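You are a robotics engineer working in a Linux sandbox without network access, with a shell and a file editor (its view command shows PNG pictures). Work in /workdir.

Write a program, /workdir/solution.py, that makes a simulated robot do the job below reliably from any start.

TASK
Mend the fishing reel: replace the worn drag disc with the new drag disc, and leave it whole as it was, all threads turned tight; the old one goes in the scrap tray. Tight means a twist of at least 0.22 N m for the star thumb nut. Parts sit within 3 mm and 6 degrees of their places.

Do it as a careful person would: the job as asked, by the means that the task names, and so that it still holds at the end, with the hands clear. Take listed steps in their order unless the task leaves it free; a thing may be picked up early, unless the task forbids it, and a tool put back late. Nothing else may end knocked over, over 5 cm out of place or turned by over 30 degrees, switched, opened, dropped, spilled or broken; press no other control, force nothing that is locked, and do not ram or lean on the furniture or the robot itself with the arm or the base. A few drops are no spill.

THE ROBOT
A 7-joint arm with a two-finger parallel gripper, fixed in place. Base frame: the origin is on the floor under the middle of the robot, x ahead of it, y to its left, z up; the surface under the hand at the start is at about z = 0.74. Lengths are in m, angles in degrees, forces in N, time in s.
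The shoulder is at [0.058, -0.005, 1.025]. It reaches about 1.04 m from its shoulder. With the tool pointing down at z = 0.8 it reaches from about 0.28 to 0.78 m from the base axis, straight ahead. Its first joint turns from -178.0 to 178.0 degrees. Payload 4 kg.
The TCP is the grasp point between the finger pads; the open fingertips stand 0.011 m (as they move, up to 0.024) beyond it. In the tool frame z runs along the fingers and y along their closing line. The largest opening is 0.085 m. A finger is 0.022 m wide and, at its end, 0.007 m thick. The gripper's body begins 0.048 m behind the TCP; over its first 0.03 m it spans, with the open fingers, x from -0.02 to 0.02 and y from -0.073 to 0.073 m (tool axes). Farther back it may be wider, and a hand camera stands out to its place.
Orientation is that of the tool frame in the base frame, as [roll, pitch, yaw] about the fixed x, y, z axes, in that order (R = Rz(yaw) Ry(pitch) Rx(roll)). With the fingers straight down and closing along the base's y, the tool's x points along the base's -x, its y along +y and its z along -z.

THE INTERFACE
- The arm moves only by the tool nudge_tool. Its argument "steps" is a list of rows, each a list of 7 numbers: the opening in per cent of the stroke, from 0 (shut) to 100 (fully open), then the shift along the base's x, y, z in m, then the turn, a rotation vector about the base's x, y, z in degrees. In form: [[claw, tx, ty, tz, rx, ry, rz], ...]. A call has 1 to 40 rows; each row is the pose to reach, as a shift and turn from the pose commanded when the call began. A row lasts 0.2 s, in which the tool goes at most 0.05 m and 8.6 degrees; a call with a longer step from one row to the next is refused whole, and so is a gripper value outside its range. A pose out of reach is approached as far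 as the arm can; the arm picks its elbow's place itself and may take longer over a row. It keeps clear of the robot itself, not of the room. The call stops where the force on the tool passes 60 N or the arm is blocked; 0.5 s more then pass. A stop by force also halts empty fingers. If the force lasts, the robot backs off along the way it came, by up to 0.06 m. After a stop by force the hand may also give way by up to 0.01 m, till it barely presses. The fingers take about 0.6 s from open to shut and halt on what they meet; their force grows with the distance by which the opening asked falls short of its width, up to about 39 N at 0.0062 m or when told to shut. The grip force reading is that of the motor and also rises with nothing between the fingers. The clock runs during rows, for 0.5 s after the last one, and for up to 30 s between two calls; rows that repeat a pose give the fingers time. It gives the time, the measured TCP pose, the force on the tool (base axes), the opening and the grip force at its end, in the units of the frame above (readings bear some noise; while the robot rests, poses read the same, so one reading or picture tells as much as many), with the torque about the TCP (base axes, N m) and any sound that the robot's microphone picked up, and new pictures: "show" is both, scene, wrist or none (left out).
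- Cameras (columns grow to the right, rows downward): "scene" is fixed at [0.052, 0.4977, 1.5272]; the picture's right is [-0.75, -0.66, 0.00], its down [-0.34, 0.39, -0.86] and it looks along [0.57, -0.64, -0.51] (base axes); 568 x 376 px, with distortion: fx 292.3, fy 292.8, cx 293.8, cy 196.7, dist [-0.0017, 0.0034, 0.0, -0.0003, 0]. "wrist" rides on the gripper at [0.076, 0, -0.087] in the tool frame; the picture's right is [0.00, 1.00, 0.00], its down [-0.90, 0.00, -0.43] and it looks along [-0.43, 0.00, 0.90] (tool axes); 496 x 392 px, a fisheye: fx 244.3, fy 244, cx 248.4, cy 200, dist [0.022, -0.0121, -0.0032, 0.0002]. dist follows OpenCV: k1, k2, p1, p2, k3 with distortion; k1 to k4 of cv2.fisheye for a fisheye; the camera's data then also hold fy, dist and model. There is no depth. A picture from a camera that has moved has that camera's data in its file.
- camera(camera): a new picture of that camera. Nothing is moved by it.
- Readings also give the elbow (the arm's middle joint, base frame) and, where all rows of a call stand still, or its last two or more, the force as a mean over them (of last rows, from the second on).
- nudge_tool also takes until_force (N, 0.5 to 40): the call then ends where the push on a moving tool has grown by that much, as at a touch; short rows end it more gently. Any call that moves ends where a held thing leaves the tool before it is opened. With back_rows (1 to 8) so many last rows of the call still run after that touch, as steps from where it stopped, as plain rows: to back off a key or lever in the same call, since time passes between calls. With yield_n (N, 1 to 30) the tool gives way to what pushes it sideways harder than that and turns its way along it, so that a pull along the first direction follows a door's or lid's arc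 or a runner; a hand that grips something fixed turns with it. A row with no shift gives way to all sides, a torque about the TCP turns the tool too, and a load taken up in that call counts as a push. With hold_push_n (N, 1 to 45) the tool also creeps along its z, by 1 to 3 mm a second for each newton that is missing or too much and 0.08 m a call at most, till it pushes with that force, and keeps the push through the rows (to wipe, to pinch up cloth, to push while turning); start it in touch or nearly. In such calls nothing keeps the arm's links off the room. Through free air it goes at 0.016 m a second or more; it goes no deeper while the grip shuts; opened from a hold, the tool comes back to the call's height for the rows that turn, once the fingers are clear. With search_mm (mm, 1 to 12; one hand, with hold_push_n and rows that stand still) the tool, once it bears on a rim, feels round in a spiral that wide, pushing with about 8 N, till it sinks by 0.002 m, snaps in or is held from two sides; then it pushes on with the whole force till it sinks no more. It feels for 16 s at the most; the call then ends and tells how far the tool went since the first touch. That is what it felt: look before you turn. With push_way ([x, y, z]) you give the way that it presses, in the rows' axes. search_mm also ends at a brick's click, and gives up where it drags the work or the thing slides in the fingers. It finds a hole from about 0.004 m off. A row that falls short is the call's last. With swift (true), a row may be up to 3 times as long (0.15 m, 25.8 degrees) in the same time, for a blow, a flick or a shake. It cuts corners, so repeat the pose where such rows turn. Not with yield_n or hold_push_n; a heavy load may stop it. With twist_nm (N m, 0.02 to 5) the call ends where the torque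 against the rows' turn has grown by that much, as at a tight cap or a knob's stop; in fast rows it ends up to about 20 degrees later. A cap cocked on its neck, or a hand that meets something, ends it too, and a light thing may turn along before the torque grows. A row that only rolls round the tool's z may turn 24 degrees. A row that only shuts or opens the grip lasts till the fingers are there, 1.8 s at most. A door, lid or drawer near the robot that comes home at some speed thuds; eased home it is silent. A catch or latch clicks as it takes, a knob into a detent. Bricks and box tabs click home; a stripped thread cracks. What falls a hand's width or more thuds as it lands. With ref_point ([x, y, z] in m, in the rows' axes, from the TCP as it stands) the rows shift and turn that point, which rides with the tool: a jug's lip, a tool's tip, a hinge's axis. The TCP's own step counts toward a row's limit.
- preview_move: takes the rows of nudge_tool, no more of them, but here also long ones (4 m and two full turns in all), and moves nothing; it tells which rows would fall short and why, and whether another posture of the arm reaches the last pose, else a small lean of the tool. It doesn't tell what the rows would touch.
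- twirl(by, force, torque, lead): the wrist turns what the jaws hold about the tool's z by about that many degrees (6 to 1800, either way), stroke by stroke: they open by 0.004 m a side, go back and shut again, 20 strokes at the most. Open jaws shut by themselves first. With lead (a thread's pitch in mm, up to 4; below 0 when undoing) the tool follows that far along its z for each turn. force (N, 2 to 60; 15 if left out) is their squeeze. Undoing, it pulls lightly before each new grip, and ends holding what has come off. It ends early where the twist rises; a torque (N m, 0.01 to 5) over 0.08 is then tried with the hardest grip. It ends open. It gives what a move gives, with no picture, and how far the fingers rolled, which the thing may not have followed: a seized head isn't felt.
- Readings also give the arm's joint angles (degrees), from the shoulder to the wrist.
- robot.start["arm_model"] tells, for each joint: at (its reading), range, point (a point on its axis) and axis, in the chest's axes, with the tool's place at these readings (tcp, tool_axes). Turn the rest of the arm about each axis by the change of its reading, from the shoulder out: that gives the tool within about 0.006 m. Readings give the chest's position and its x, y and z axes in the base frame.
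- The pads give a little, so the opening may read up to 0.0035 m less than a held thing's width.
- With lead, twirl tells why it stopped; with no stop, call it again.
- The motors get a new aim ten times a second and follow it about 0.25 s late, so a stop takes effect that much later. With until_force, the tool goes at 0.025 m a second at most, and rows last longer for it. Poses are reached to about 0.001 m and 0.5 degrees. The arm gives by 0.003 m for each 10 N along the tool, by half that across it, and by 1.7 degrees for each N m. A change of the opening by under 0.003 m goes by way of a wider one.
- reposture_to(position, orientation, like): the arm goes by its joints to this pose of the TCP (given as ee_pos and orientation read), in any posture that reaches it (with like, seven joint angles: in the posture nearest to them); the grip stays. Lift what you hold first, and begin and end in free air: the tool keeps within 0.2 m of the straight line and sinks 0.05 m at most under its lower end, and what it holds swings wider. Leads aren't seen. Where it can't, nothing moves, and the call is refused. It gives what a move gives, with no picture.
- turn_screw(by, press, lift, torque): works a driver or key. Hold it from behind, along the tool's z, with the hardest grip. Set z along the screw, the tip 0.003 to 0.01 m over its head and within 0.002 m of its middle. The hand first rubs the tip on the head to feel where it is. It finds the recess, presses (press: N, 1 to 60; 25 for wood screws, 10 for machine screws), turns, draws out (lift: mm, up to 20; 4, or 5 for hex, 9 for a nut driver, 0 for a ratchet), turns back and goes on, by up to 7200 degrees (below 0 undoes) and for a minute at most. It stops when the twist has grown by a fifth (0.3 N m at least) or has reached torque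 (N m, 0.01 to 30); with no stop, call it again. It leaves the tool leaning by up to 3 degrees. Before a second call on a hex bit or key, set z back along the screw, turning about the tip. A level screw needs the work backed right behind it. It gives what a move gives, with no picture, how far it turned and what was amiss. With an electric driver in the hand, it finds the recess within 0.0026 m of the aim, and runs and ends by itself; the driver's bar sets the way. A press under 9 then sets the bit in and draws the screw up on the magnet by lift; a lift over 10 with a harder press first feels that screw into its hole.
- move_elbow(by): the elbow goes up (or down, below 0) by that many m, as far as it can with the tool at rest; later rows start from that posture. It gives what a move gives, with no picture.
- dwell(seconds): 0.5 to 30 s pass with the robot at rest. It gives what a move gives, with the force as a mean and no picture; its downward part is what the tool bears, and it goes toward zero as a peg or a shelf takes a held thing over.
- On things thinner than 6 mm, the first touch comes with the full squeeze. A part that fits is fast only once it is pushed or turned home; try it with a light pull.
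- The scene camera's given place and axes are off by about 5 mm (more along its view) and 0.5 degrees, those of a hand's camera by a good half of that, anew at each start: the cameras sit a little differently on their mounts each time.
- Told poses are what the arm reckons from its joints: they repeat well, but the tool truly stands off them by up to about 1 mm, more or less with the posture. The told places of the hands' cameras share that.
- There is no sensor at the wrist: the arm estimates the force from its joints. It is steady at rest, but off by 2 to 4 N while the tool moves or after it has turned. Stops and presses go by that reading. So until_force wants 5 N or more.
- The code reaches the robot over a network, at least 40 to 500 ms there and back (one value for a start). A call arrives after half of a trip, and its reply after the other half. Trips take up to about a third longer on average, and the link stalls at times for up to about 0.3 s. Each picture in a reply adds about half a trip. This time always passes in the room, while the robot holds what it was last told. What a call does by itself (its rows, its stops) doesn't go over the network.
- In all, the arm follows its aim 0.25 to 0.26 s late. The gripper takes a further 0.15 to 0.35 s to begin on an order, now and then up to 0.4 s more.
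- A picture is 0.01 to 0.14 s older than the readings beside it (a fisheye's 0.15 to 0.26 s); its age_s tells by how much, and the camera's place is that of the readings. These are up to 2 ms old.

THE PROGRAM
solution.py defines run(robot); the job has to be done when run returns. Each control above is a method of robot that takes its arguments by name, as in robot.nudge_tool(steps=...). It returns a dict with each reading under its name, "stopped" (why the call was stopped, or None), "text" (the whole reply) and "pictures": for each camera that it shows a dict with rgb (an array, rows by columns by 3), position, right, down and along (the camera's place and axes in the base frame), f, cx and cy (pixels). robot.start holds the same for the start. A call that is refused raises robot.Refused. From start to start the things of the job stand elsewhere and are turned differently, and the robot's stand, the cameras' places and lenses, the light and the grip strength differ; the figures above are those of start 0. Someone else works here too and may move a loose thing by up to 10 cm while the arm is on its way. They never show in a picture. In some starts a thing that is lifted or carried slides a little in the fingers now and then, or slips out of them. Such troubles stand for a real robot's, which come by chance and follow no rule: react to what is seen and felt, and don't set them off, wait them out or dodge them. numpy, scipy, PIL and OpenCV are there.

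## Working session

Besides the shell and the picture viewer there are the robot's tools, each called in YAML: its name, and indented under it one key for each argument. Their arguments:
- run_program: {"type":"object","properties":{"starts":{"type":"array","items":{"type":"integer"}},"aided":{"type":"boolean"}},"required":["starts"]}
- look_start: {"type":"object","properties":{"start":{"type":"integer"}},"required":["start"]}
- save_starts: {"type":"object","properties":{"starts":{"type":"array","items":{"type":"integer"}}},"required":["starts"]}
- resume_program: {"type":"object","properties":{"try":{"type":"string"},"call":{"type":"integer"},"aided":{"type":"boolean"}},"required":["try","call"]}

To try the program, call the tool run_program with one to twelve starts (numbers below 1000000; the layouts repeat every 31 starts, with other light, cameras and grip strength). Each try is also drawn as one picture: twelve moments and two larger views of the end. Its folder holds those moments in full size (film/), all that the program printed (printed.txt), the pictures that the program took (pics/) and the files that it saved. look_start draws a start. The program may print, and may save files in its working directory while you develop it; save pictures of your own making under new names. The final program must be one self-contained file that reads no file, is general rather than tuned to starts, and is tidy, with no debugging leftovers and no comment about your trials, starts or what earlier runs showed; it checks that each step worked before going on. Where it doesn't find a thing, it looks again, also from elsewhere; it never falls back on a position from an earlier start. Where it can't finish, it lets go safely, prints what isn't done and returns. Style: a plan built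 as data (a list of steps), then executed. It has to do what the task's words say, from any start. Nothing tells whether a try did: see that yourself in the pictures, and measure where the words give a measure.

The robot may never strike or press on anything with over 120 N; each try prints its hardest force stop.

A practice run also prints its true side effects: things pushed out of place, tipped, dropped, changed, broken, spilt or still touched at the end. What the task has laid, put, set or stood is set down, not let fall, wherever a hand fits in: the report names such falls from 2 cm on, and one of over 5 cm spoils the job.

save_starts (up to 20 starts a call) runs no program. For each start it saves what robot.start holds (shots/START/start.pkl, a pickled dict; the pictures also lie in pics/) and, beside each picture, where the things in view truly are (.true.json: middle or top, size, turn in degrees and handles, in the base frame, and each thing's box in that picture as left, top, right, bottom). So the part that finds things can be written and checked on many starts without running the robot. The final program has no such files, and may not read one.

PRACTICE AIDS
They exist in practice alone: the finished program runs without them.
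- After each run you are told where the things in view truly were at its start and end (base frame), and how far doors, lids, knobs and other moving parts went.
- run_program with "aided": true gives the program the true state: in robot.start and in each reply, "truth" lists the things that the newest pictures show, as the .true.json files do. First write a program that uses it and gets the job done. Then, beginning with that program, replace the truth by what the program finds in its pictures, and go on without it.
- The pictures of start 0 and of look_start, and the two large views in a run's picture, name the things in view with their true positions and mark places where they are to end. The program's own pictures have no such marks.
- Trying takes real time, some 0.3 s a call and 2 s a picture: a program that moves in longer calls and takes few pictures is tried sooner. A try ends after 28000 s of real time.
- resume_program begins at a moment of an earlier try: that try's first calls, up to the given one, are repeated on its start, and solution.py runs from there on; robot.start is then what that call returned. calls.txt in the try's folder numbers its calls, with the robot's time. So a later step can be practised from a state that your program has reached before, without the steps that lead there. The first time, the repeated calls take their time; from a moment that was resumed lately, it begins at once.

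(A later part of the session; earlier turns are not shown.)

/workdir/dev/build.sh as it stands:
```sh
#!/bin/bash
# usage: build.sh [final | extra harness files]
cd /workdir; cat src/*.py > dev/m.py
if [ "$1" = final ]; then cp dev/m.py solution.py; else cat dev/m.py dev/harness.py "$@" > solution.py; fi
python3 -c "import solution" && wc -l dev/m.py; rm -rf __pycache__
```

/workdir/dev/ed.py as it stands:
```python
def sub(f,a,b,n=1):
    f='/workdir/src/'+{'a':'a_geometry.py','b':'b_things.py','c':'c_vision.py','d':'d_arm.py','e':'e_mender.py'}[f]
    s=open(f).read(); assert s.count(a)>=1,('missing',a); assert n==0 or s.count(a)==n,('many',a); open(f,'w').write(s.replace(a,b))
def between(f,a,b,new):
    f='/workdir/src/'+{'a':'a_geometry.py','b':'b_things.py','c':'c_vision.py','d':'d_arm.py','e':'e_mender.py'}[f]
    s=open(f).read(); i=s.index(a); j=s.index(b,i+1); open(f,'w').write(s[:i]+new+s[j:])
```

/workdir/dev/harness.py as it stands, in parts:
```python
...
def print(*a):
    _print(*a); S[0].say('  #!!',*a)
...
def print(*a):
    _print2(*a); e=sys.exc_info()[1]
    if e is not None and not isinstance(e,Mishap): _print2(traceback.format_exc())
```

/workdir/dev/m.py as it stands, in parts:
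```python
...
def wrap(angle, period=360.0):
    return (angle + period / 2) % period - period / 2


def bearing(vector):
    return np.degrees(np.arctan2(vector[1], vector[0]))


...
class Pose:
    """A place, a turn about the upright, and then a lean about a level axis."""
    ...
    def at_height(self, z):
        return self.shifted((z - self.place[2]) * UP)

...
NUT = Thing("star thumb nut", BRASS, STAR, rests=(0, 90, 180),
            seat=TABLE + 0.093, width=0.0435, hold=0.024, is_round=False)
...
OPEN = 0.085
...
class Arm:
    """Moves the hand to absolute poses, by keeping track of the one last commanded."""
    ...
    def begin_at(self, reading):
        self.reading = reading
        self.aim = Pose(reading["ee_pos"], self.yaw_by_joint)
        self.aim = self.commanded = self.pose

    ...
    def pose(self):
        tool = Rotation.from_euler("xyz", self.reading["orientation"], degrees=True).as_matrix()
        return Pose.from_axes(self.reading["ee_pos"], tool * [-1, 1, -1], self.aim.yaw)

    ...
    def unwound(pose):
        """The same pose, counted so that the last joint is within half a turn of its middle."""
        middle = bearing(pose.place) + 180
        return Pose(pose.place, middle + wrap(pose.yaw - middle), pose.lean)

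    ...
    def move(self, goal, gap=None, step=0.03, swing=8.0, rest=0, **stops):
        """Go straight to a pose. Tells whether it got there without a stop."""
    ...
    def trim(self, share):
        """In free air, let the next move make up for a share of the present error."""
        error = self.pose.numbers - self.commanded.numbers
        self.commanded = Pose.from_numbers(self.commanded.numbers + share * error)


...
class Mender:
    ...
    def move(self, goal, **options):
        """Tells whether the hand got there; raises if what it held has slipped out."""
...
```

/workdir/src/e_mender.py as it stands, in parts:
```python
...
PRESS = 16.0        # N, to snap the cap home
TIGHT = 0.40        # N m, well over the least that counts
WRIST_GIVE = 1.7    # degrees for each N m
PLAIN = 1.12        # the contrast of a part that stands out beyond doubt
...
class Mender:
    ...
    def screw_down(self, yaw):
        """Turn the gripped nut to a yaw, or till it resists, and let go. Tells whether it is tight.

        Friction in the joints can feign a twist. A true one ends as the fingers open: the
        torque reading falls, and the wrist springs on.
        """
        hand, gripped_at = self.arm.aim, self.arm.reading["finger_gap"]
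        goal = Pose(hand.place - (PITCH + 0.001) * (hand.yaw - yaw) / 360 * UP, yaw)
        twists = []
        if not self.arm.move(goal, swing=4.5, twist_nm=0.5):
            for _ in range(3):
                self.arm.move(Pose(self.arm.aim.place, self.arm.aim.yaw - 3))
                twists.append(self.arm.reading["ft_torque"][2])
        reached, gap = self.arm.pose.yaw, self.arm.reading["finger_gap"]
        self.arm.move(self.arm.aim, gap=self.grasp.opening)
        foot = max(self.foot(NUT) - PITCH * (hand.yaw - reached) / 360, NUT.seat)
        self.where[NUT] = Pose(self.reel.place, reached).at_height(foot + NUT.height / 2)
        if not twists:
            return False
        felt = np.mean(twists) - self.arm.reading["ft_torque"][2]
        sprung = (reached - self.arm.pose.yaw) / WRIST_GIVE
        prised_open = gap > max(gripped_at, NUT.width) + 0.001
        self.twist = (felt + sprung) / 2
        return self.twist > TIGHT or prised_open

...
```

run_program:
  starts: [1012,1013,1014,1015,1016,1017,1018,1019,1020,1021,1022,1023]

```text
start 1012: the program ran to its end; ended at 794 s after 405 calls; force stops 0; side effects: none; picture: runs/043_start1012/film.png
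truly, at the start (base frame, m): reel spool middle [0.558, 0.375, 0.799], turned -45.0 degrees; new drag disc middle [0.454, 0.457, 0.744], turned -173.0 degrees; pressure plate middle [0.558, 0.375, 0.826], turned -45.0 degrees; star thumb nut middle [0.558, 0.375, 0.839], turned -45.0 degrees; spindle cap middle [0.558, 0.375, 0.856], turned -45.0 degrees; worn drag disc middle [0.558, 0.375, 0.815], turned -45.0 degrees; reel scrap top [0.428, 0.308, 0.744], turned -151.0 degrees; scrap tray middle [0.428, 0.308, 0.751], turned -151.0 degrees
truly, at the end (base frame, m): reel spool middle [0.558, 0.375, 0.799], turned -45.0 degrees; new drag disc middle [0.558, 0.376, 0.815], turned -128.0 degrees; pressure plate middle [0.558, 0.376, 0.826], turned -45.0 degrees; star thumb nut middle [0.558, 0.375, 0.839], turned -172.0 degrees; spindle cap middle [0.558, 0.375, 0.856], turned -44.0 degrees; worn drag disc middle [0.428, 0.31, 0.748], turned 0.0 degrees; reel scrap top [0.428, 0.308, 0.744], turned -151.0 degrees; scrap tray middle [0.428, 0.308, 0.751], turned -151.0 degrees
The reel is mended, with its nut tight at about 0.63 N m, and the worn disc lies in the scrap tray.

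start 1013: the program ran to its end; ended at 797 s after 378 calls; force stops 0; side effects: none; picture: runs/043_start1013/film.png
truly, at the start (base frame, m): reel spool middle [0.594, 0.34, 0.799], turned -45.0 degrees; new drag disc middle [0.417, 0.29, 0.744], turned -8.0 degrees; pressure plate middle [0.594, 0.34, 0.826], turned -45.0 degrees; star thumb nut middle [0.594, 0.34, 0.839], turned -45.0 degrees; spindle cap middle [0.594, 0.34, 0.856], turned -45.0 degrees; worn drag disc middle [0.594, 0.34, 0.815], turned -45.0 degrees; reel scrap top [0.563, 0.178, 0.744], turned -70.0 degrees; scrap tray middle [0.563, 0.178, 0.751], turned -70.0 degrees
truly, at the end (base frame, m): reel spool middle [0.594, 0.34, 0.799], turned -45.0 degrees; new drag disc middle [0.594, 0.34, 0.815], turned -8.0 degrees; pressure plate middle [0.594, 0.339, 0.826], turned -46.0 degrees; star thumb nut middle [0.594, 0.34, 0.839], turned -114.0 degrees; spindle cap middle [0.594, 0.34, 0.856], turned -43.0 degrees; worn drag disc middle [0.565, 0.179, 0.748], turned -45.0 degrees; reel scrap top [0.563, 0.178, 0.744], turned -70.0 degrees; scrap tray middle [0.563, 0.178, 0.751], turned -70.0 degrees
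The reel is mended, with its nut tight at about 0.73 N m, and the worn disc lies in the scrap tray.

start 1014: the program ran to its end; ended at 950 s after 409 calls; force stops 0; side effects: none; picture: runs/043_start1014/film.png
truly, at the start (base frame, m): reel spool middle [0.558, 0.375, 0.799], turned -45.0 degrees; new drag disc middle [0.395, 0.36, 0.744], turned 178.0 degrees; pressure plate middle [0.558, 0.375, 0.826], turned -45.0 degrees; star thumb nut middle [0.558, 0.375, 0.839], turned -45.0 degrees; spindle cap middle [0.558, 0.375, 0.856], turned -45.0 degrees; reel scrap top [0.535, 0.217, 0.744], turned -46.0 degrees
truly, at the end (base frame, m): reel spool middle [0.558, 0.375, 0.799], turned -45.0 degrees; new drag disc middle [0.558, 0.375, 0.815], turned 179.0 degrees; pressure plate middle [0.559, 0.374, 0.826], turned -45.0 degrees; star thumb nut middle [0.558, 0.375, 0.839], turned -106.0 degrees; spindle cap middle [0.558, 0.375, 0.856], turned -61.0 degrees; worn drag disc middle [0.537, 0.218, 0.748], turned -45.0 degrees; reel scrap top [0.535, 0.217, 0.744], turned -46.0 degrees; scrap tray middle [0.535, 0.217, 0.751], turned -46.0 degrees
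The reel is mended, with its nut tight at about 0.44 N m, and the worn disc lies in the scrap tray.

start 1015: the program ran to its end; ended at 825 s after 401 calls; force stops 0; side effects: none; picture: runs/043_start1015/film.png
truly, at the start (base frame, m): reel spool middle [0.18, 0.61, 0.799], turned 0.0 degrees; new drag disc middle [0.056, 0.642, 0.744], turned -172.0 degrees; pressure plate middle [0.18, 0.61, 0.826], turned 0.0 degrees; star thumb nut middle [0.18, 0.61, 0.839], turned 0.0 degrees; spindle cap middle [0.18, 0.61, 0.856], turned 0.0 degrees; worn drag disc middle [0.18, 0.61, 0.815], turned 0.0 degrees; reel scrap top [0.421, 0.557, 0.744], turned 40.0 degrees
truly, at the end (base frame, m): reel spool middle [0.18, 0.61, 0.799], turned 0.0 degrees; new drag disc middle [0.18, 0.61, 0.815], turned 173.0 degrees; pressure plate middle [0.18, 0.611, 0.826], turned 0.0 degrees; star thumb nut middle [0.18, 0.61, 0.839], turned -3.0 degrees; spindle cap middle [0.18, 0.61, 0.856], turned 0.0 degrees; worn drag disc middle [0.42, 0.559, 0.748], turned 15.0 degrees; reel scrap top [0.421, 0.557, 0.744], turned 40.0 degrees; scrap tray middle [0.421, 0.557, 0.751], turned 40.0 degrees
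The reel is mended, with its nut tight at about 0.57 N m, and the worn disc lies in the scrap tray.

start 1016: the program ran to its end; ended at 825 s after 403 calls; force stops 0; side effects: none; picture: runs/043_start1016/film.png
truly, at the start (base frame, m): reel spool middle [0.56, -0.03, 0.799], turned -90.0 degrees; new drag disc middle [0.476, 0.091, 0.744], turned -103.0 degrees; pressure plate middle [0.56, -0.03, 0.826], turned -90.0 degrees; star thumb nut middle [0.56, -0.03, 0.839], turned -90.0 degrees; spindle cap middle [0.56, -0.03, 0.856], turned -90.0 degrees; worn drag disc middle [0.56, -0.03, 0.815], turned -90.0 degrees; reel scrap top [0.585, -0.261, 0.744], turned -111.0 degrees; scrap tray middle [0.585, -0.261, 0.751], turned -111.0 degrees
truly, at the end (base frame, m): reel spool middle [0.56, -0.03, 0.799], turned -90.0 degrees; new drag disc middle [0.56, -0.03, 0.815], turned -104.0 degrees; pressure plate middle [0.561, -0.03, 0.826], turned -90.0 degrees; star thumb nut middle [0.56, -0.03, 0.839], turned 71.0 degrees; spindle cap middle [0.56, -0.03, 0.856], turned -121.0 degrees; worn drag disc middle [0.587, -0.26, 0.748], turned -90.0 degrees; reel scrap top [0.585, -0.261, 0.744], turned -111.0 degrees; scrap tray middle [0.585, -0.261, 0.751], turned -111.0 degrees
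Trouble in the step 'put the star thumb nut back and turn it tight': the fingers missed the star thumb nut
The reel is mended, with its nut tight at about 1.04 N m, and the worn disc lies in the scrap tray.

start 1017: the program ran to its end; ended at 833 s after 403 calls; force stops 0; side effects: none; picture: runs/043_start1017/film.png
truly, at the start (base frame, m): reel spool middle [0.558, 0.446, 0.799], turned -45.0 degrees; new drag disc middle [0.404, 0.356, 0.744], turned 75.0 degrees; pressure plate middle [0.558, 0.446, 0.826], turned -45.0 degrees; star thumb nut middle [0.558, 0.446, 0.839], turned -45.0 degrees; spindle cap middle [0.558, 0.446, 0.856], turned -45.0 degrees; worn drag disc middle [0.558, 0.446, 0.815], turned -45.0 degrees; reel scrap top [0.592, 0.252, 0.744], turned -72.0 degrees; scrap tray middle [0.592, 0.252, 0.751], turned -72.0 degrees
truly, at the end (base frame, m): reel spool middle [0.558, 0.446, 0.799], turned -45.0 degrees; new drag disc middle [0.558, 0.446, 0.815], turned 83.0 degrees; pressure plate middle [0.558, 0.446, 0.826], turned -67.0 degrees; star thumb nut middle [0.558, 0.446, 0.839], turned -57.0 degrees; spindle cap middle [0.558, 0.446, 0.856], turned -45.0 degrees; worn drag disc middle [0.593, 0.254, 0.748], turned -45.0 degrees; reel scrap top [0.592, 0.252, 0.744], turned -72.0 degrees; scrap tray middle [0.592, 0.252, 0.751], turned -72.0 degrees
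Trouble in the step 'put the pressure plate back': the pressure plate slipped out of the fingers
The reel is mended, with its nut tight at about 0.76 N m, and the worn disc lies in the scrap tray.

start 1018: the program ran to its end; ended at 938 s after 384 calls; force stops 0; side effects: none; picture: runs/043_start1018/film.png
truly, at the start (base frame, m): reel spool middle [0.488, 0.446, 0.799], turned -45.0 degrees; new drag disc middle [0.356, 0.492, 0.744], turned 45.0 degrees; pressure plate middle [0.488, 0.446, 0.826], turned -45.0 degrees; star thumb nut middle [0.488, 0.446, 0.839], turned -45.0 degrees; spindle cap middle [0.488, 0.446, 0.856], turned -45.0 degrees; worn drag disc middle [0.488, 0.446, 0.815], turned -45.0 degrees; reel scrap top [0.599, 0.291, 0.744], turned -38.0 degrees
truly, at the end (base frame, m): reel spool middle [0.488, 0.446, 0.799], turned -45.0 degrees; new drag disc middle [0.488, 0.446, 0.815], turned 45.0 degrees; pressure plate middle [0.488, 0.446, 0.826], turned -36.0 degrees; star thumb nut middle [0.488, 0.446, 0.839], turned -55.0 degrees; spindle cap middle [0.488, 0.446, 0.856], turned -44.0 degrees; worn drag disc middle [0.601, 0.293, 0.748], turned -17.0 degrees; reel scrap top [0.599, 0.291, 0.744], turned -38.0 degrees; scrap tray middle [0.599, 0.291, 0.751], turned -38.0 degrees
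The reel is mended, with its nut tight at about 0.69 N m, and the worn disc lies in the scrap tray.

start 1019: the program ran to its end; ended at 790 s after 389 calls; force stops 0; side effects: none; picture: runs/043_start1019/film.png
truly, at the start (base frame, m): reel spool middle [0.558, 0.446, 0.799], turned -45.0 degrees; new drag disc middle [0.466, 0.417, 0.744], turned -121.0 degrees; pressure plate middle [0.558, 0.446, 0.826], turned -45.0 degrees; star thumb nut middle [0.558, 0.446, 0.839], turned -45.0 degrees; spindle cap middle [0.558, 0.446, 0.856], turned -45.0 degrees; worn drag disc middle [0.558, 0.446, 0.815], turned -45.0 degrees; reel scrap top [0.518, 0.277, 0.744], turned -70.0 degrees; scrap tray middle [0.518, 0.277, 0.751], turned -70.0 degrees
truly, at the end (base frame, m): reel spool middle [0.558, 0.446, 0.799], turned -45.0 degrees; new drag disc middle [0.558, 0.446, 0.815], turned -121.0 degrees; pressure plate middle [0.558, 0.446, 0.826], turned -45.0 degrees; star thumb nut middle [0.558, 0.446, 0.839], turned -123.0 degrees; spindle cap middle [0.558, 0.446, 0.856], turned -45.0 degrees; worn drag disc middle [0.519, 0.279, 0.748], turned -26.0 degrees; reel scrap top [0.518, 0.277, 0.744], turned -70.0 degrees; scrap tray middle [0.518, 0.277, 0.751], turned -70.0 degrees
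The reel is mended, with its nut tight at about 1.05 N m, and the worn disc lies in the scrap tray.

start 1020: the program ran to its end; ended at 811 s after 402 calls; force stops 0; side effects: none; picture: runs/043_start1020/film.png
truly, at the start (base frame, m): reel spool middle [0.558, 0.375, 0.799], turned -45.0 degrees; new drag disc middle [0.383, 0.38, 0.744], turned 148.0 degrees; pressure plate middle [0.558, 0.375, 0.826], turned -45.0 degrees; star thumb nut middle [0.558, 0.375, 0.839], turned -45.0 degrees; spindle cap middle [0.558, 0.375, 0.856], turned -45.0 degrees; worn drag disc middle [0.558, 0.375, 0.815], turned -45.0 degrees; reel scrap top [0.679, 0.201, 0.744], turned -23.0 degrees
truly, at the end (base frame, m): reel spool middle [0.558, 0.375, 0.799], turned -45.0 degrees; new drag disc middle [0.559, 0.375, 0.815], turned 153.0 degrees; pressure plate middle [0.559, 0.375, 0.826], turned -28.0 degrees; star thumb nut middle [0.558, 0.375, 0.839], turned -123.0 degrees; spindle cap middle [0.558, 0.375, 0.856], turned -45.0 degrees; worn drag disc middle [0.68, 0.202, 0.748], turned -45.0 degrees; reel scrap top [0.679, 0.201, 0.744], turned -23.0 degrees; scrap tray middle [0.679, 0.201, 0.751], turned -23.0 degrees
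Trouble in the step 'put the pressure plate back': the fingers missed the pressure plate
The reel is mended, with its nut tight at about 1.03 N m, and the worn disc lies in the scrap tray.

start 1021: the program ran to its end; ended at 967 s after 427 calls; force stops 0; side effects: none; picture: runs/043_start1021/film.png
truly, at the start (base frame, m): reel spool middle [0.629, 0.304, 0.799], turned -45.0 degrees; new drag disc middle [0.504, 0.413, 0.744], turned 176.0 degrees; pressure plate middle [0.629, 0.304, 0.826], turned -45.0 degrees; star thumb nut middle [0.629, 0.304, 0.839], turned -45.0 degrees; spindle cap middle [0.629, 0.304, 0.856], turned -45.0 degrees; worn drag disc middle [0.629, 0.304, 0.815], turned -45.0 degrees; reel scrap top [0.756, 0.122, 0.744], turned -48.0 degrees; scrap tray middle [0.756, 0.122, 0.751], turned -48.0 degrees
truly, at the end (base frame, m): reel spool middle [0.629, 0.304, 0.799], turned -45.0 degrees; new drag disc middle [0.63, 0.304, 0.815], turned 177.0 degrees; pressure plate middle [0.63, 0.304, 0.826], turned -45.0 degrees; star thumb nut middle [0.629, 0.304, 0.839], turned 3.0 degrees; spindle cap middle [0.629, 0.304, 0.856], turned -46.0 degrees; worn drag disc middle [0.758, 0.124, 0.748], turned -30.0 degrees; reel scrap top [0.756, 0.122, 0.744], turned -48.0 degrees; scrap tray middle [0.756, 0.122, 0.751], turned -48.0 degrees
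Trouble in the step 'put the pressure plate back': the pressure plate slipped out of the fingers
The reel is mended, with its nut tight at about 0.74 N m, and the worn disc lies in the scrap tray.

start 1022: the program ran to its end; ended at 846 s after 385 calls; force stops 0; side effects: none; picture: runs/043_start1022/film.png
truly, at the start (base frame, m): reel spool middle [0.08, 0.61, 0.799], turned 0.0 degrees; new drag disc middle [0.102, 0.501, 0.744], turned 71.0 degrees; pressure plate middle [0.08, 0.61, 0.826], turned 0.0 degrees; star thumb nut middle [0.08, 0.61, 0.839], turned 0.0 degrees; spindle cap middle [0.08, 0.61, 0.856], turned 0.0 degrees; worn drag disc middle [0.08, 0.61, 0.815], turned 0.0 degrees; reel scrap top [0.26, 0.567, 0.744], turned -28.0 degrees
truly, at the end (base frame, m): reel spool middle [0.08, 0.61, 0.799], turned 0.0 degrees; new drag disc middle [0.08, 0.611, 0.815], turned 91.0 degrees; pressure plate middle [0.08, 0.61, 0.826], turned 0.0 degrees; star thumb nut middle [0.08, 0.61, 0.839], turned -74.0 degrees; spindle cap middle [0.08, 0.61, 0.856], turned 0.0 degrees; worn drag disc middle [0.26, 0.568, 0.748], turned 0.0 degrees; reel scrap top [0.26, 0.567, 0.744], turned -28.0 degrees; scrap tray middle [0.26, 0.567, 0.751], turned -28.0 degrees
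The reel is mended, with its nut tight at about 0.95 N m, and the worn disc lies in the scrap tray.

start 1023: the program ran to its end; ended at 803 s after 385 calls; force stops 0; side effects: none; picture: runs/043_start1023/film.png
truly, at the start (base frame, m): reel spool middle [0.61, -0.08, 0.799], turned -90.0 degrees; new drag disc middle [0.483, 0.136, 0.744], turned -70.0 degrees; pressure plate middle [0.61, -0.08, 0.826], turned -90.0 degrees; star thumb nut middle [0.61, -0.08, 0.839], turned -90.0 degrees; spindle cap middle [0.61, -0.08, 0.856], turned -90.0 degrees; worn drag disc middle [0.61, -0.08, 0.815], turned -90.0 degrees; reel scrap top [0.624, -0.277, 0.744], turned -81.0 degrees; scrap tray middle [0.624, -0.277, 0.751], turned -81.0 degrees
truly, at the end (base frame, m): reel spool middle [0.61, -0.08, 0.799], turned -90.0 degrees; new drag disc middle [0.61, -0.08, 0.815], turned -71.0 degrees; pressure plate middle [0.61, -0.08, 0.826], turned -90.0 degrees; star thumb nut middle [0.61, -0.08, 0.839], turned -99.0 degrees; spindle cap middle [0.61, -0.08, 0.856], turned -90.0 degrees; worn drag disc middle [0.626, -0.276, 0.748], turned -108.0 degrees; reel scrap top [0.624, -0.277, 0.744], turned -81.0 degrees; scrap tray middle [0.624, -0.277, 0.751], turned -81.0 degrees; reel leaflet middle [0.912, -0.214, 0.873], turned -89.0 degrees
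The reel is mended, with its nut tight at about 0.57 N m, and the worn disc lies in the scrap tray.
```

```bash
cd /workdir; grep -rl -i "crack" runs/*/log.txt runs/*/printed.txt 2>/dev/null | head; grep -h TWIST runs/*/printed.txt | grep True | awk -F']' '{print $0}' | sort -t']' -k2 | tail -15; grep -h -o "sound[^']*" runs/*/log.txt | sed 's/[0-9.]\+/N/g' | sort | uniq -c | sort -rn | head; ls dev/*.py | tr '\n' ' '; grep -il "break\|breakaway" runs/*/printed.txt | head
```

```text
TWIST [0.54, 0.64, 0.78] 0.68 0.65 0.0436 0.833 True
TWIST [0.3, 0.61, 0.57] 0.68 0.65 0.0437 0.833 True
TWIST [0.47, 0.63, 0.35] 0.68 0.71 0.0443 0.833 True
TWIST [0.61, 0.6, 0.86] 0.68 0.76 0.0437 0.833 True
TWIST [0.62, 0.76, 0.89] 0.7 0.77 0.0435 0.833 True
TWIST [0.57, 0.69, 0.84] 0.71 0.71 0.0435 0.833 True
TWIST [0.59, 0.62, 0.71] 0.71 0.71 0.0435 0.833 True
TWIST [0.85, 0.72, 0.98] 0.74 0.82 0.0436 0.833 True
TWIST [0.57, 0.33, 0.58] 0.75 0.94 0.0437 0.833 True
TWIST [0.58, 0.75, 0.82] 0.77 0.65 0.0435 0.833 True
TWIST [0.72, 0.42, 0.77] 0.77 0.82 0.0435 0.833 True
TWIST [0.28, 0.47, 0.64] 0.81 0.71 0.0432 0.833 True
TWIST [0.59, 0.66, 0.88] 0.85 1.0 0.0437 0.833 True
TWIST [0.77, 0.59, 0.47] 0.86 1.0 0.0437 0.833 True
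TWIST [0.77, 0.77, 0.77] 0.93 1.0 0.0436 0.833 True
dev/aided1.py dev/arm.py dev/ed.py dev/final_v1.py dev/final_v2.py dev/harness.py dev/lib.py dev/lib0.py dev/m.py dev/m_old.py dev/mont.py dev/p1.py dev/p10.py dev/p11.py dev/p12.py dev/p13.py dev/p14.py dev/p15.py dev/p2.py dev/p3.py dev/p4.py dev/p5.py dev/p6.py dev/p7.py dev/p8.py dev/p9.py dev/slides.py dev/spy.py dev/t1.py dev/t10.py dev/t11.py dev/t12.py dev/t13.py dev/t14.py dev/t2.py dev/t20.py dev/t21.py dev/t22.py dev/t23.py dev/t24.py dev/t25.py dev/t26.py dev/t27.py dev/t28.py dev/t29.py dev/t3.py dev/t30.py dev/t31.py dev/t32.py dev/t33.py dev/t34.py dev/t35.py dev/t36.py dev/t37.py dev/t38.py dev/t39.py dev/t4.py dev/t40.py dev/t41.py dev/t42.py dev/t43.py dev/t44.py dev/t45.py dev/t46.py dev/t47.py dev/t48.py dev/t49.py dev/t5.py dev/t50.py dev/t6.py dev/t7.py dev/t8.py dev/t9.py dev/unused.py dev/vis0.py dev/x_capends.py dev/x_drop.py dev/x_flip.py dev/x_flip2.py dev/x_lose.py dev/x_offset.py dev/x_prev.py dev/x_survey.py dev/x_tray.py dev/x_tray2.py 
```

```bash
cd /workdir && tail -1 runs/043_start1014/calls.txt runs/043_start1019/calls.txt 2>/dev/null || (tail -n1 runs/043_start1014/calls.txt; tail -n1 runs/043_start1019/calls.txt); cat > dev/x_break.py <<'EOF'

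def run(robot):
    arm=Arm.__new__(Arm); arm.robot=robot; arm.gap=OPEN; arm.shoulder=np.array([0.058,0,1.025]); arm.reading=arm.aim=arm.commanded=None
    arm.begin_at(robot.dwell(seconds=0.5))
    tr={}
    for c in ('scene','wrist'):
        for t in robot.camera(camera=c).get('truth') or []: tr[t['name']]=t
    n=tr['star thumb nut']; print(n)
    base=arm.unwound(Pose(n['centre'],bearing(n['centre'])+180)).yaw
    hand=Pose(n['centre'],base+wrap(n['yaw']-base,60)).at_height(NUT.seat+NUT.hold-0.0005)
    arm.move(hand.at_height(0.93),gap=0.06,rest=2); arm.trim(1); arm.move(hand,step=0.005,rest=2)
    def show(tag):
        r=robot.dwell(seconds=0.5); arm.reading=r
        t=[t for t in robot.camera(camera='wrist').get('truth') or [] if t['name']=='star thumb nut']
        print(tag,'aim',round(arm.aim.yaw-hand.yaw,1),'hand',round(arm.pose.yaw-hand.yaw,1),'T',r['ft_torque'][2],'gap',r['finger_gap'],'nut',t and (t[0]['yaw'],t[0]['centre'][2]))
    def snd():
        s=[l for l in arm.reading['text'].split('\n') if 'sound' in l or 'crack' in l]
        if s: print(s)
    show('open'); arm.move(hand,gap=0.0,rest=2); show('shut')
    for k in range(8):
        arm.move(Pose(hand.place,arm.aim.yaw+1)); snd(); show('undo')
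    for k in range(14):
        arm.move(Pose(hand.place,arm.aim.yaw-3)); snd(); show('tighten')
    arm.move(arm.aim,gap=0.06); show('open'); arm.move(arm.aim.at_height(0.95))
EOF
cat dev/m.py dev/x_break.py > solution.py
```

```text
409 950.3 s nudge_tool
389 790.4 s nudge_tool
```

resume_program:
  try: "043_start1014"
  call: 409
  aided: true

```text
start 1014: the program ran to its end; ended at 1034 s after 80 calls; force stops 0; side effects: none; picture: runs/044_start1014/film.png
truly, at the start (base frame, m): reel spool middle [0.558, 0.375, 0.799], turned -45.0 degrees; new drag disc middle [0.395, 0.36, 0.744], turned 178.0 degrees; pressure plate middle [0.558, 0.375, 0.826], turned -45.0 degrees; star thumb nut middle [0.558, 0.375, 0.839], turned -45.0 degrees; spindle cap middle [0.558, 0.375, 0.856], turned -45.0 degrees; reel scrap top [0.535, 0.217, 0.744], turned -46.0 degrees
truly, at the end (base frame, m): reel spool middle [0.558, 0.375, 0.799], turned -45.0 degrees; new drag disc middle [0.558, 0.375, 0.815], turned 179.0 degrees; pressure plate middle [0.559, 0.374, 0.826], turned -45.0 degrees; star thumb nut middle [0.558, 0.375, 0.839], turned -118.0 degrees; spindle cap middle [0.558, 0.375, 0.856], turned -61.0 degrees; worn drag disc middle [0.537, 0.218, 0.748], turned -45.0 degrees; reel scrap top [0.535, 0.217, 0.744], turned -46.0 degrees; reel leaflet middle [0.746, 0.488, 0.873], turned -41.0 degrees; scrap tray middle [0.535, 0.217, 0.751], turned -46.0 degrees
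{'name': 'star thumb nut', 'centre': [0.558, 0.375, 0.839], 'size': [0.046, 0.043, 0.012], 'yaw': -106.0, 'tilt': 0, 'foot_top_z': [0.833, 0.845]}
open aim 0.0 hand -0.3 T 0.03 gap 0.0603 nut (-106.0, 0.839)
shut aim 0.0 hand -0.3 T 0.0 gap 0.0432 nut (-106.0, 0.839)
undo aim 1.0 hand 0.5 T -0.2 gap 0.0432 nut (-106.0, 0.839)
undo aim 2.0 hand 1.4 T -0.29 gap 0.0432 nut (-105.0, 0.839)
undo aim 3.0 hand 2.4 T 0.1 gap 0.0437 nut (-104.0, 0.839)
undo aim 4.0 hand 3.7 T -0.26 gap 0.0437 nut (-103.0, 0.839)
undo aim 5.0 hand 4.5 T 0.06 gap 0.0437 nut (-102.0, 0.839)
undo aim 6.0 hand 5.6 T -0.03 gap 0.0437 nut (-101.0, 0.839)
undo aim 7.0 hand 6.4 T -0.03 gap 0.0437 nut (-100.0, 0.839)
undo aim 8.0 hand 7.5 T -0.01 gap 0.0437 nut (-99.0, 0.839)
tighten aim 5.0 hand 5.3 T 0.32 gap 0.0432 nut (-101.0, 0.839)
tighten aim 2.0 hand 2.4 T 0.24 gap 0.0432 nut (-103.0, 0.839)
tighten aim -1.0 hand -0.6 T 0.35 gap 0.0437 nut (-106.0, 0.839)
tighten aim -4.0 hand -3.7 T 0.29 gap 0.0437 nut (-109.0, 0.839)
tighten aim -7.0 hand -6.6 T 0.68 gap 0.0437 nut (-111.0, 0.839)
tighten aim -10.0 hand -9.6 T 0.4 gap 0.0437 nut (-114.0, 0.839)
tighten aim -13.0 hand -12.5 T 0.62 gap 0.0439 nut (-116.0, 0.839)
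tighten aim -16.0 hand -15.6 T 0.33 gap 0.0445 nut (-117.0, 0.839)
tighten aim -19.0 hand -18.4 T 0.52 gap 0.0452 nut (-117.0, 0.839)
tighten aim -22.0 hand -21.5 T 0.34 gap 0.0455 nut (-118.0, 0.839)
tighten aim -25.0 hand -24.8 T 0.37 gap 0.046 nut (-118.0, 0.839)
tighten aim -28.0 hand -27.5 T 0.23 gap 0.0463 nut (-118.0, 0.839)
tighten aim -31.0 hand -30.8 T 0.08 gap 0.0463 nut (-118.0, 0.839)
tighten aim -34.0 hand -33.8 T 0.09 gap 0.0463 nut (-118.0, 0.839)
open aim -34.0 hand -33.9 T 0.04 gap 0.0601 nut (-118.0, 0.839)
```

resume_program:
  try: "043_start1019"
  call: 389
  aided: true

```text
start 1019: the program ran to its end; ended at 855 s after 80 calls; force stops 0; side effects: none; picture: runs/045_start1019/film.png
truly, at the start (base frame, m): reel spool middle [0.558, 0.446, 0.799], turned -45.0 degrees; new drag disc middle [0.466, 0.417, 0.744], turned -121.0 degrees; pressure plate middle [0.558, 0.446, 0.826], turned -45.0 degrees; star thumb nut middle [0.558, 0.446, 0.839], turned -45.0 degrees; spindle cap middle [0.558, 0.446, 0.856], turned -45.0 degrees; worn drag disc middle [0.558, 0.446, 0.815], turned -45.0 degrees; reel scrap top [0.518, 0.277, 0.744], turned -70.0 degrees; scrap tray middle [0.518, 0.277, 0.751], turned -70.0 degrees
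truly, at the end (base frame, m): reel spool middle [0.558, 0.446, 0.799], turned -45.0 degrees; new drag disc middle [0.558, 0.446, 0.815], turned -121.0 degrees; pressure plate middle [0.558, 0.446, 0.826], turned -45.0 degrees; star thumb nut middle [0.558, 0.446, 0.839], turned -126.0 degrees; spindle cap middle [0.558, 0.446, 0.856], turned -45.0 degrees; worn drag disc middle [0.519, 0.279, 0.748], turned -26.0 degrees; reel scrap top [0.518, 0.277, 0.744], turned -70.0 degrees; scrap tray middle [0.518, 0.277, 0.751], turned -70.0 degrees; reel leaflet middle [0.841, 0.56, 0.873], turned -63.0 degrees
{'name': 'star thumb nut', 'centre': [0.558, 0.446, 0.839], 'size': [0.046, 0.043, 0.012], 'yaw': -123.0, 'tilt': 0, 'foot_top_z': [0.833, 0.845]}
open aim 0.0 hand 0.1 T -0.12 gap 0.06 nut (-123.0, 0.839)
shut aim 0.0 hand 0.1 T -0.23 gap 0.0432 nut (-123.0, 0.839)
undo aim 1.0 hand 0.4 T -0.36 gap 0.0432 nut (-123.0, 0.839)
undo aim 2.0 hand 1.3 T -0.47 gap 0.0432 nut (-122.0, 0.839)
undo aim 3.0 hand 2.2 T -0.42 gap 0.0435 nut (-122.0, 0.839)
undo aim 4.0 hand 3.0 T -0.66 gap 0.0435 nut (-121.0, 0.839)
undo aim 5.0 hand 3.9 T -0.54 gap 0.0435 nut (-120.0, 0.839)
undo aim 6.0 hand 5.2 T -0.34 gap 0.0435 nut (-119.0, 0.839)
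undo aim 7.0 hand 6.0 T -0.8 gap 0.0435 nut (-119.0, 0.839)
undo aim 8.0 hand 7.1 T -0.64 gap 0.0435 nut (-118.0, 0.839)
tighten aim 5.0 hand 5.4 T 0.13 gap 0.0432 nut (-118.0, 0.839)
tighten aim 2.0 hand 3.1 T 0.72 gap 0.0435 nut (-119.0, 0.839)
tighten aim -1.0 hand 0.0 T 0.63 gap 0.0435 nut (-121.0, 0.839)
tighten aim -4.0 hand -2.7 T 0.45 gap 0.0441 nut (-124.0, 0.839)
tighten aim -7.0 hand -5.9 T 0.48 gap 0.0444 nut (-124.0, 0.839)
tighten aim -10.0 hand -9.1 T 0.65 gap 0.0452 nut (-125.0, 0.839)
tighten aim -13.0 hand -12.4 T 0.27 gap 0.0455 nut (-125.0, 0.839)
tighten aim -16.0 hand -15.3 T 0.44 gap 0.0461 nut (-125.0, 0.839)
tighten aim -19.0 hand -18.5 T 0.11 gap 0.0464 nut (-125.0, 0.839)
tighten aim -22.0 hand -21.5 T 0.01 gap 0.0464 nut (-125.0, 0.839)
tighten aim -25.0 hand -24.6 T 0.15 gap 0.0464 nut (-125.0, 0.839)
tighten aim -28.0 hand -28.2 T 0.17 gap 0.0464 nut (-125.0, 0.839)
tighten aim -31.0 hand -30.8 T 0.03 gap 0.0461 nut (-125.0, 0.839)
tighten aim -34.0 hand -33.5 T 0.05 gap 0.0461 nut (-126.0, 0.839)
open aim -34.0 hand -34.1 T -0.1 gap 0.06 nut (-126.0, 0.839)
```

```bash
cd /workdir && cat > dev/p16.py <<'EOF'
from ed import *
sub('e','''TIGHT = 0.40        # N m, well over the least that counts
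''','''SNUG = 0.25         # N m, from which on the nut is turned by a few degrees at a time
TIGHT = 0.62        # N m, well over the least that counts
''')
sub('e','''        if not self.arm.move(goal, swing=4.5, twist_nm=0.5):
''','''        if self.twist > SNUG or not self.arm.move(goal, swing=4.5, twist_nm=0.4):
''')
sub('e','''        self.twist = (felt + sprung) / 2
''','''        self.twist = max((felt + sprung) / 2, self.twist if prised_open else 0.0)
''')
EOF
cd dev && python3 p16.py && cd .. && dev/build.sh && sed -n '/def screw_down/,/def find_reel/p' src/e_mender.py
```

```text
1567 dev/m.py
    def screw_down(self, yaw):
        """Turn the gripped nut to a yaw, or till it resists, and let go. Tells whether it is tight.

        Friction in the joints can feign a twist. A true one ends as the fingers open: the
        torque reading falls, and the wrist springs on.
        """
        hand, gripped_at = self.arm.aim, self.arm.reading["finger_gap"]
        goal = Pose(hand.place - (PITCH + 0.001) * (hand.yaw - yaw) / 360 * UP, yaw)
        twists = []
        if self.twist > SNUG or not self.arm.move(goal, swing=4.5, twist_nm=0.4):
            for _ in range(3):
                self.arm.move(Pose(self.arm.aim.place, self.arm.aim.yaw - 3))
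                twists.append(self.arm.reading["ft_torque"][2])
        reached, gap = self.arm.pose.yaw, self.arm.reading["finger_gap"]
        self.arm.move(self.arm.aim, gap=self.grasp.opening)
        foot = max(self.foot(NUT) - PITCH * (hand.yaw - reached) / 360, NUT.seat)
        self.where[NUT] = Pose(self.reel.place, reached).at_height(foot + NUT.height / 2)
        if not twists:
            return False
        felt = np.mean(twists) - self.arm.reading["ft_torque"][2]
        sprung = (reached - self.arm.pose.yaw) / WRIST_GIVE
        prised_open = gap > max(gripped_at, NUT.width) + 0.001
        self.twist = max((felt + sprung) / 2, self.twist if prised_open else 0.0)
        return self.twist > TIGHT or prised_open

    def tighten_nut(self):
        """Screw the nut down by half turns till it holds a twist, and see that it is seated."""
        self.put_on(NUT)
        self.sight_nut()
        end = self.over_spindle(CARRY).yaw - 90
        turned, left = 0.0, 0.0
        while turned < 9 * 360:
            hand = self.grip_nut(end + (left if left > 30 else 180))
            if self.screw_down(end):
                self.release()
                return self.check_seated(NUT)
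            left = self.arm.aim.yaw - end
            turned += max(hand.yaw - self.arm.aim.yaw, 30)
        self.unscrew()
        self.park()
        self.lost.add(NUT)
        raise Mishap("the nut did not become tight")

    # ---- the other steps

    def find_reel(self):
```

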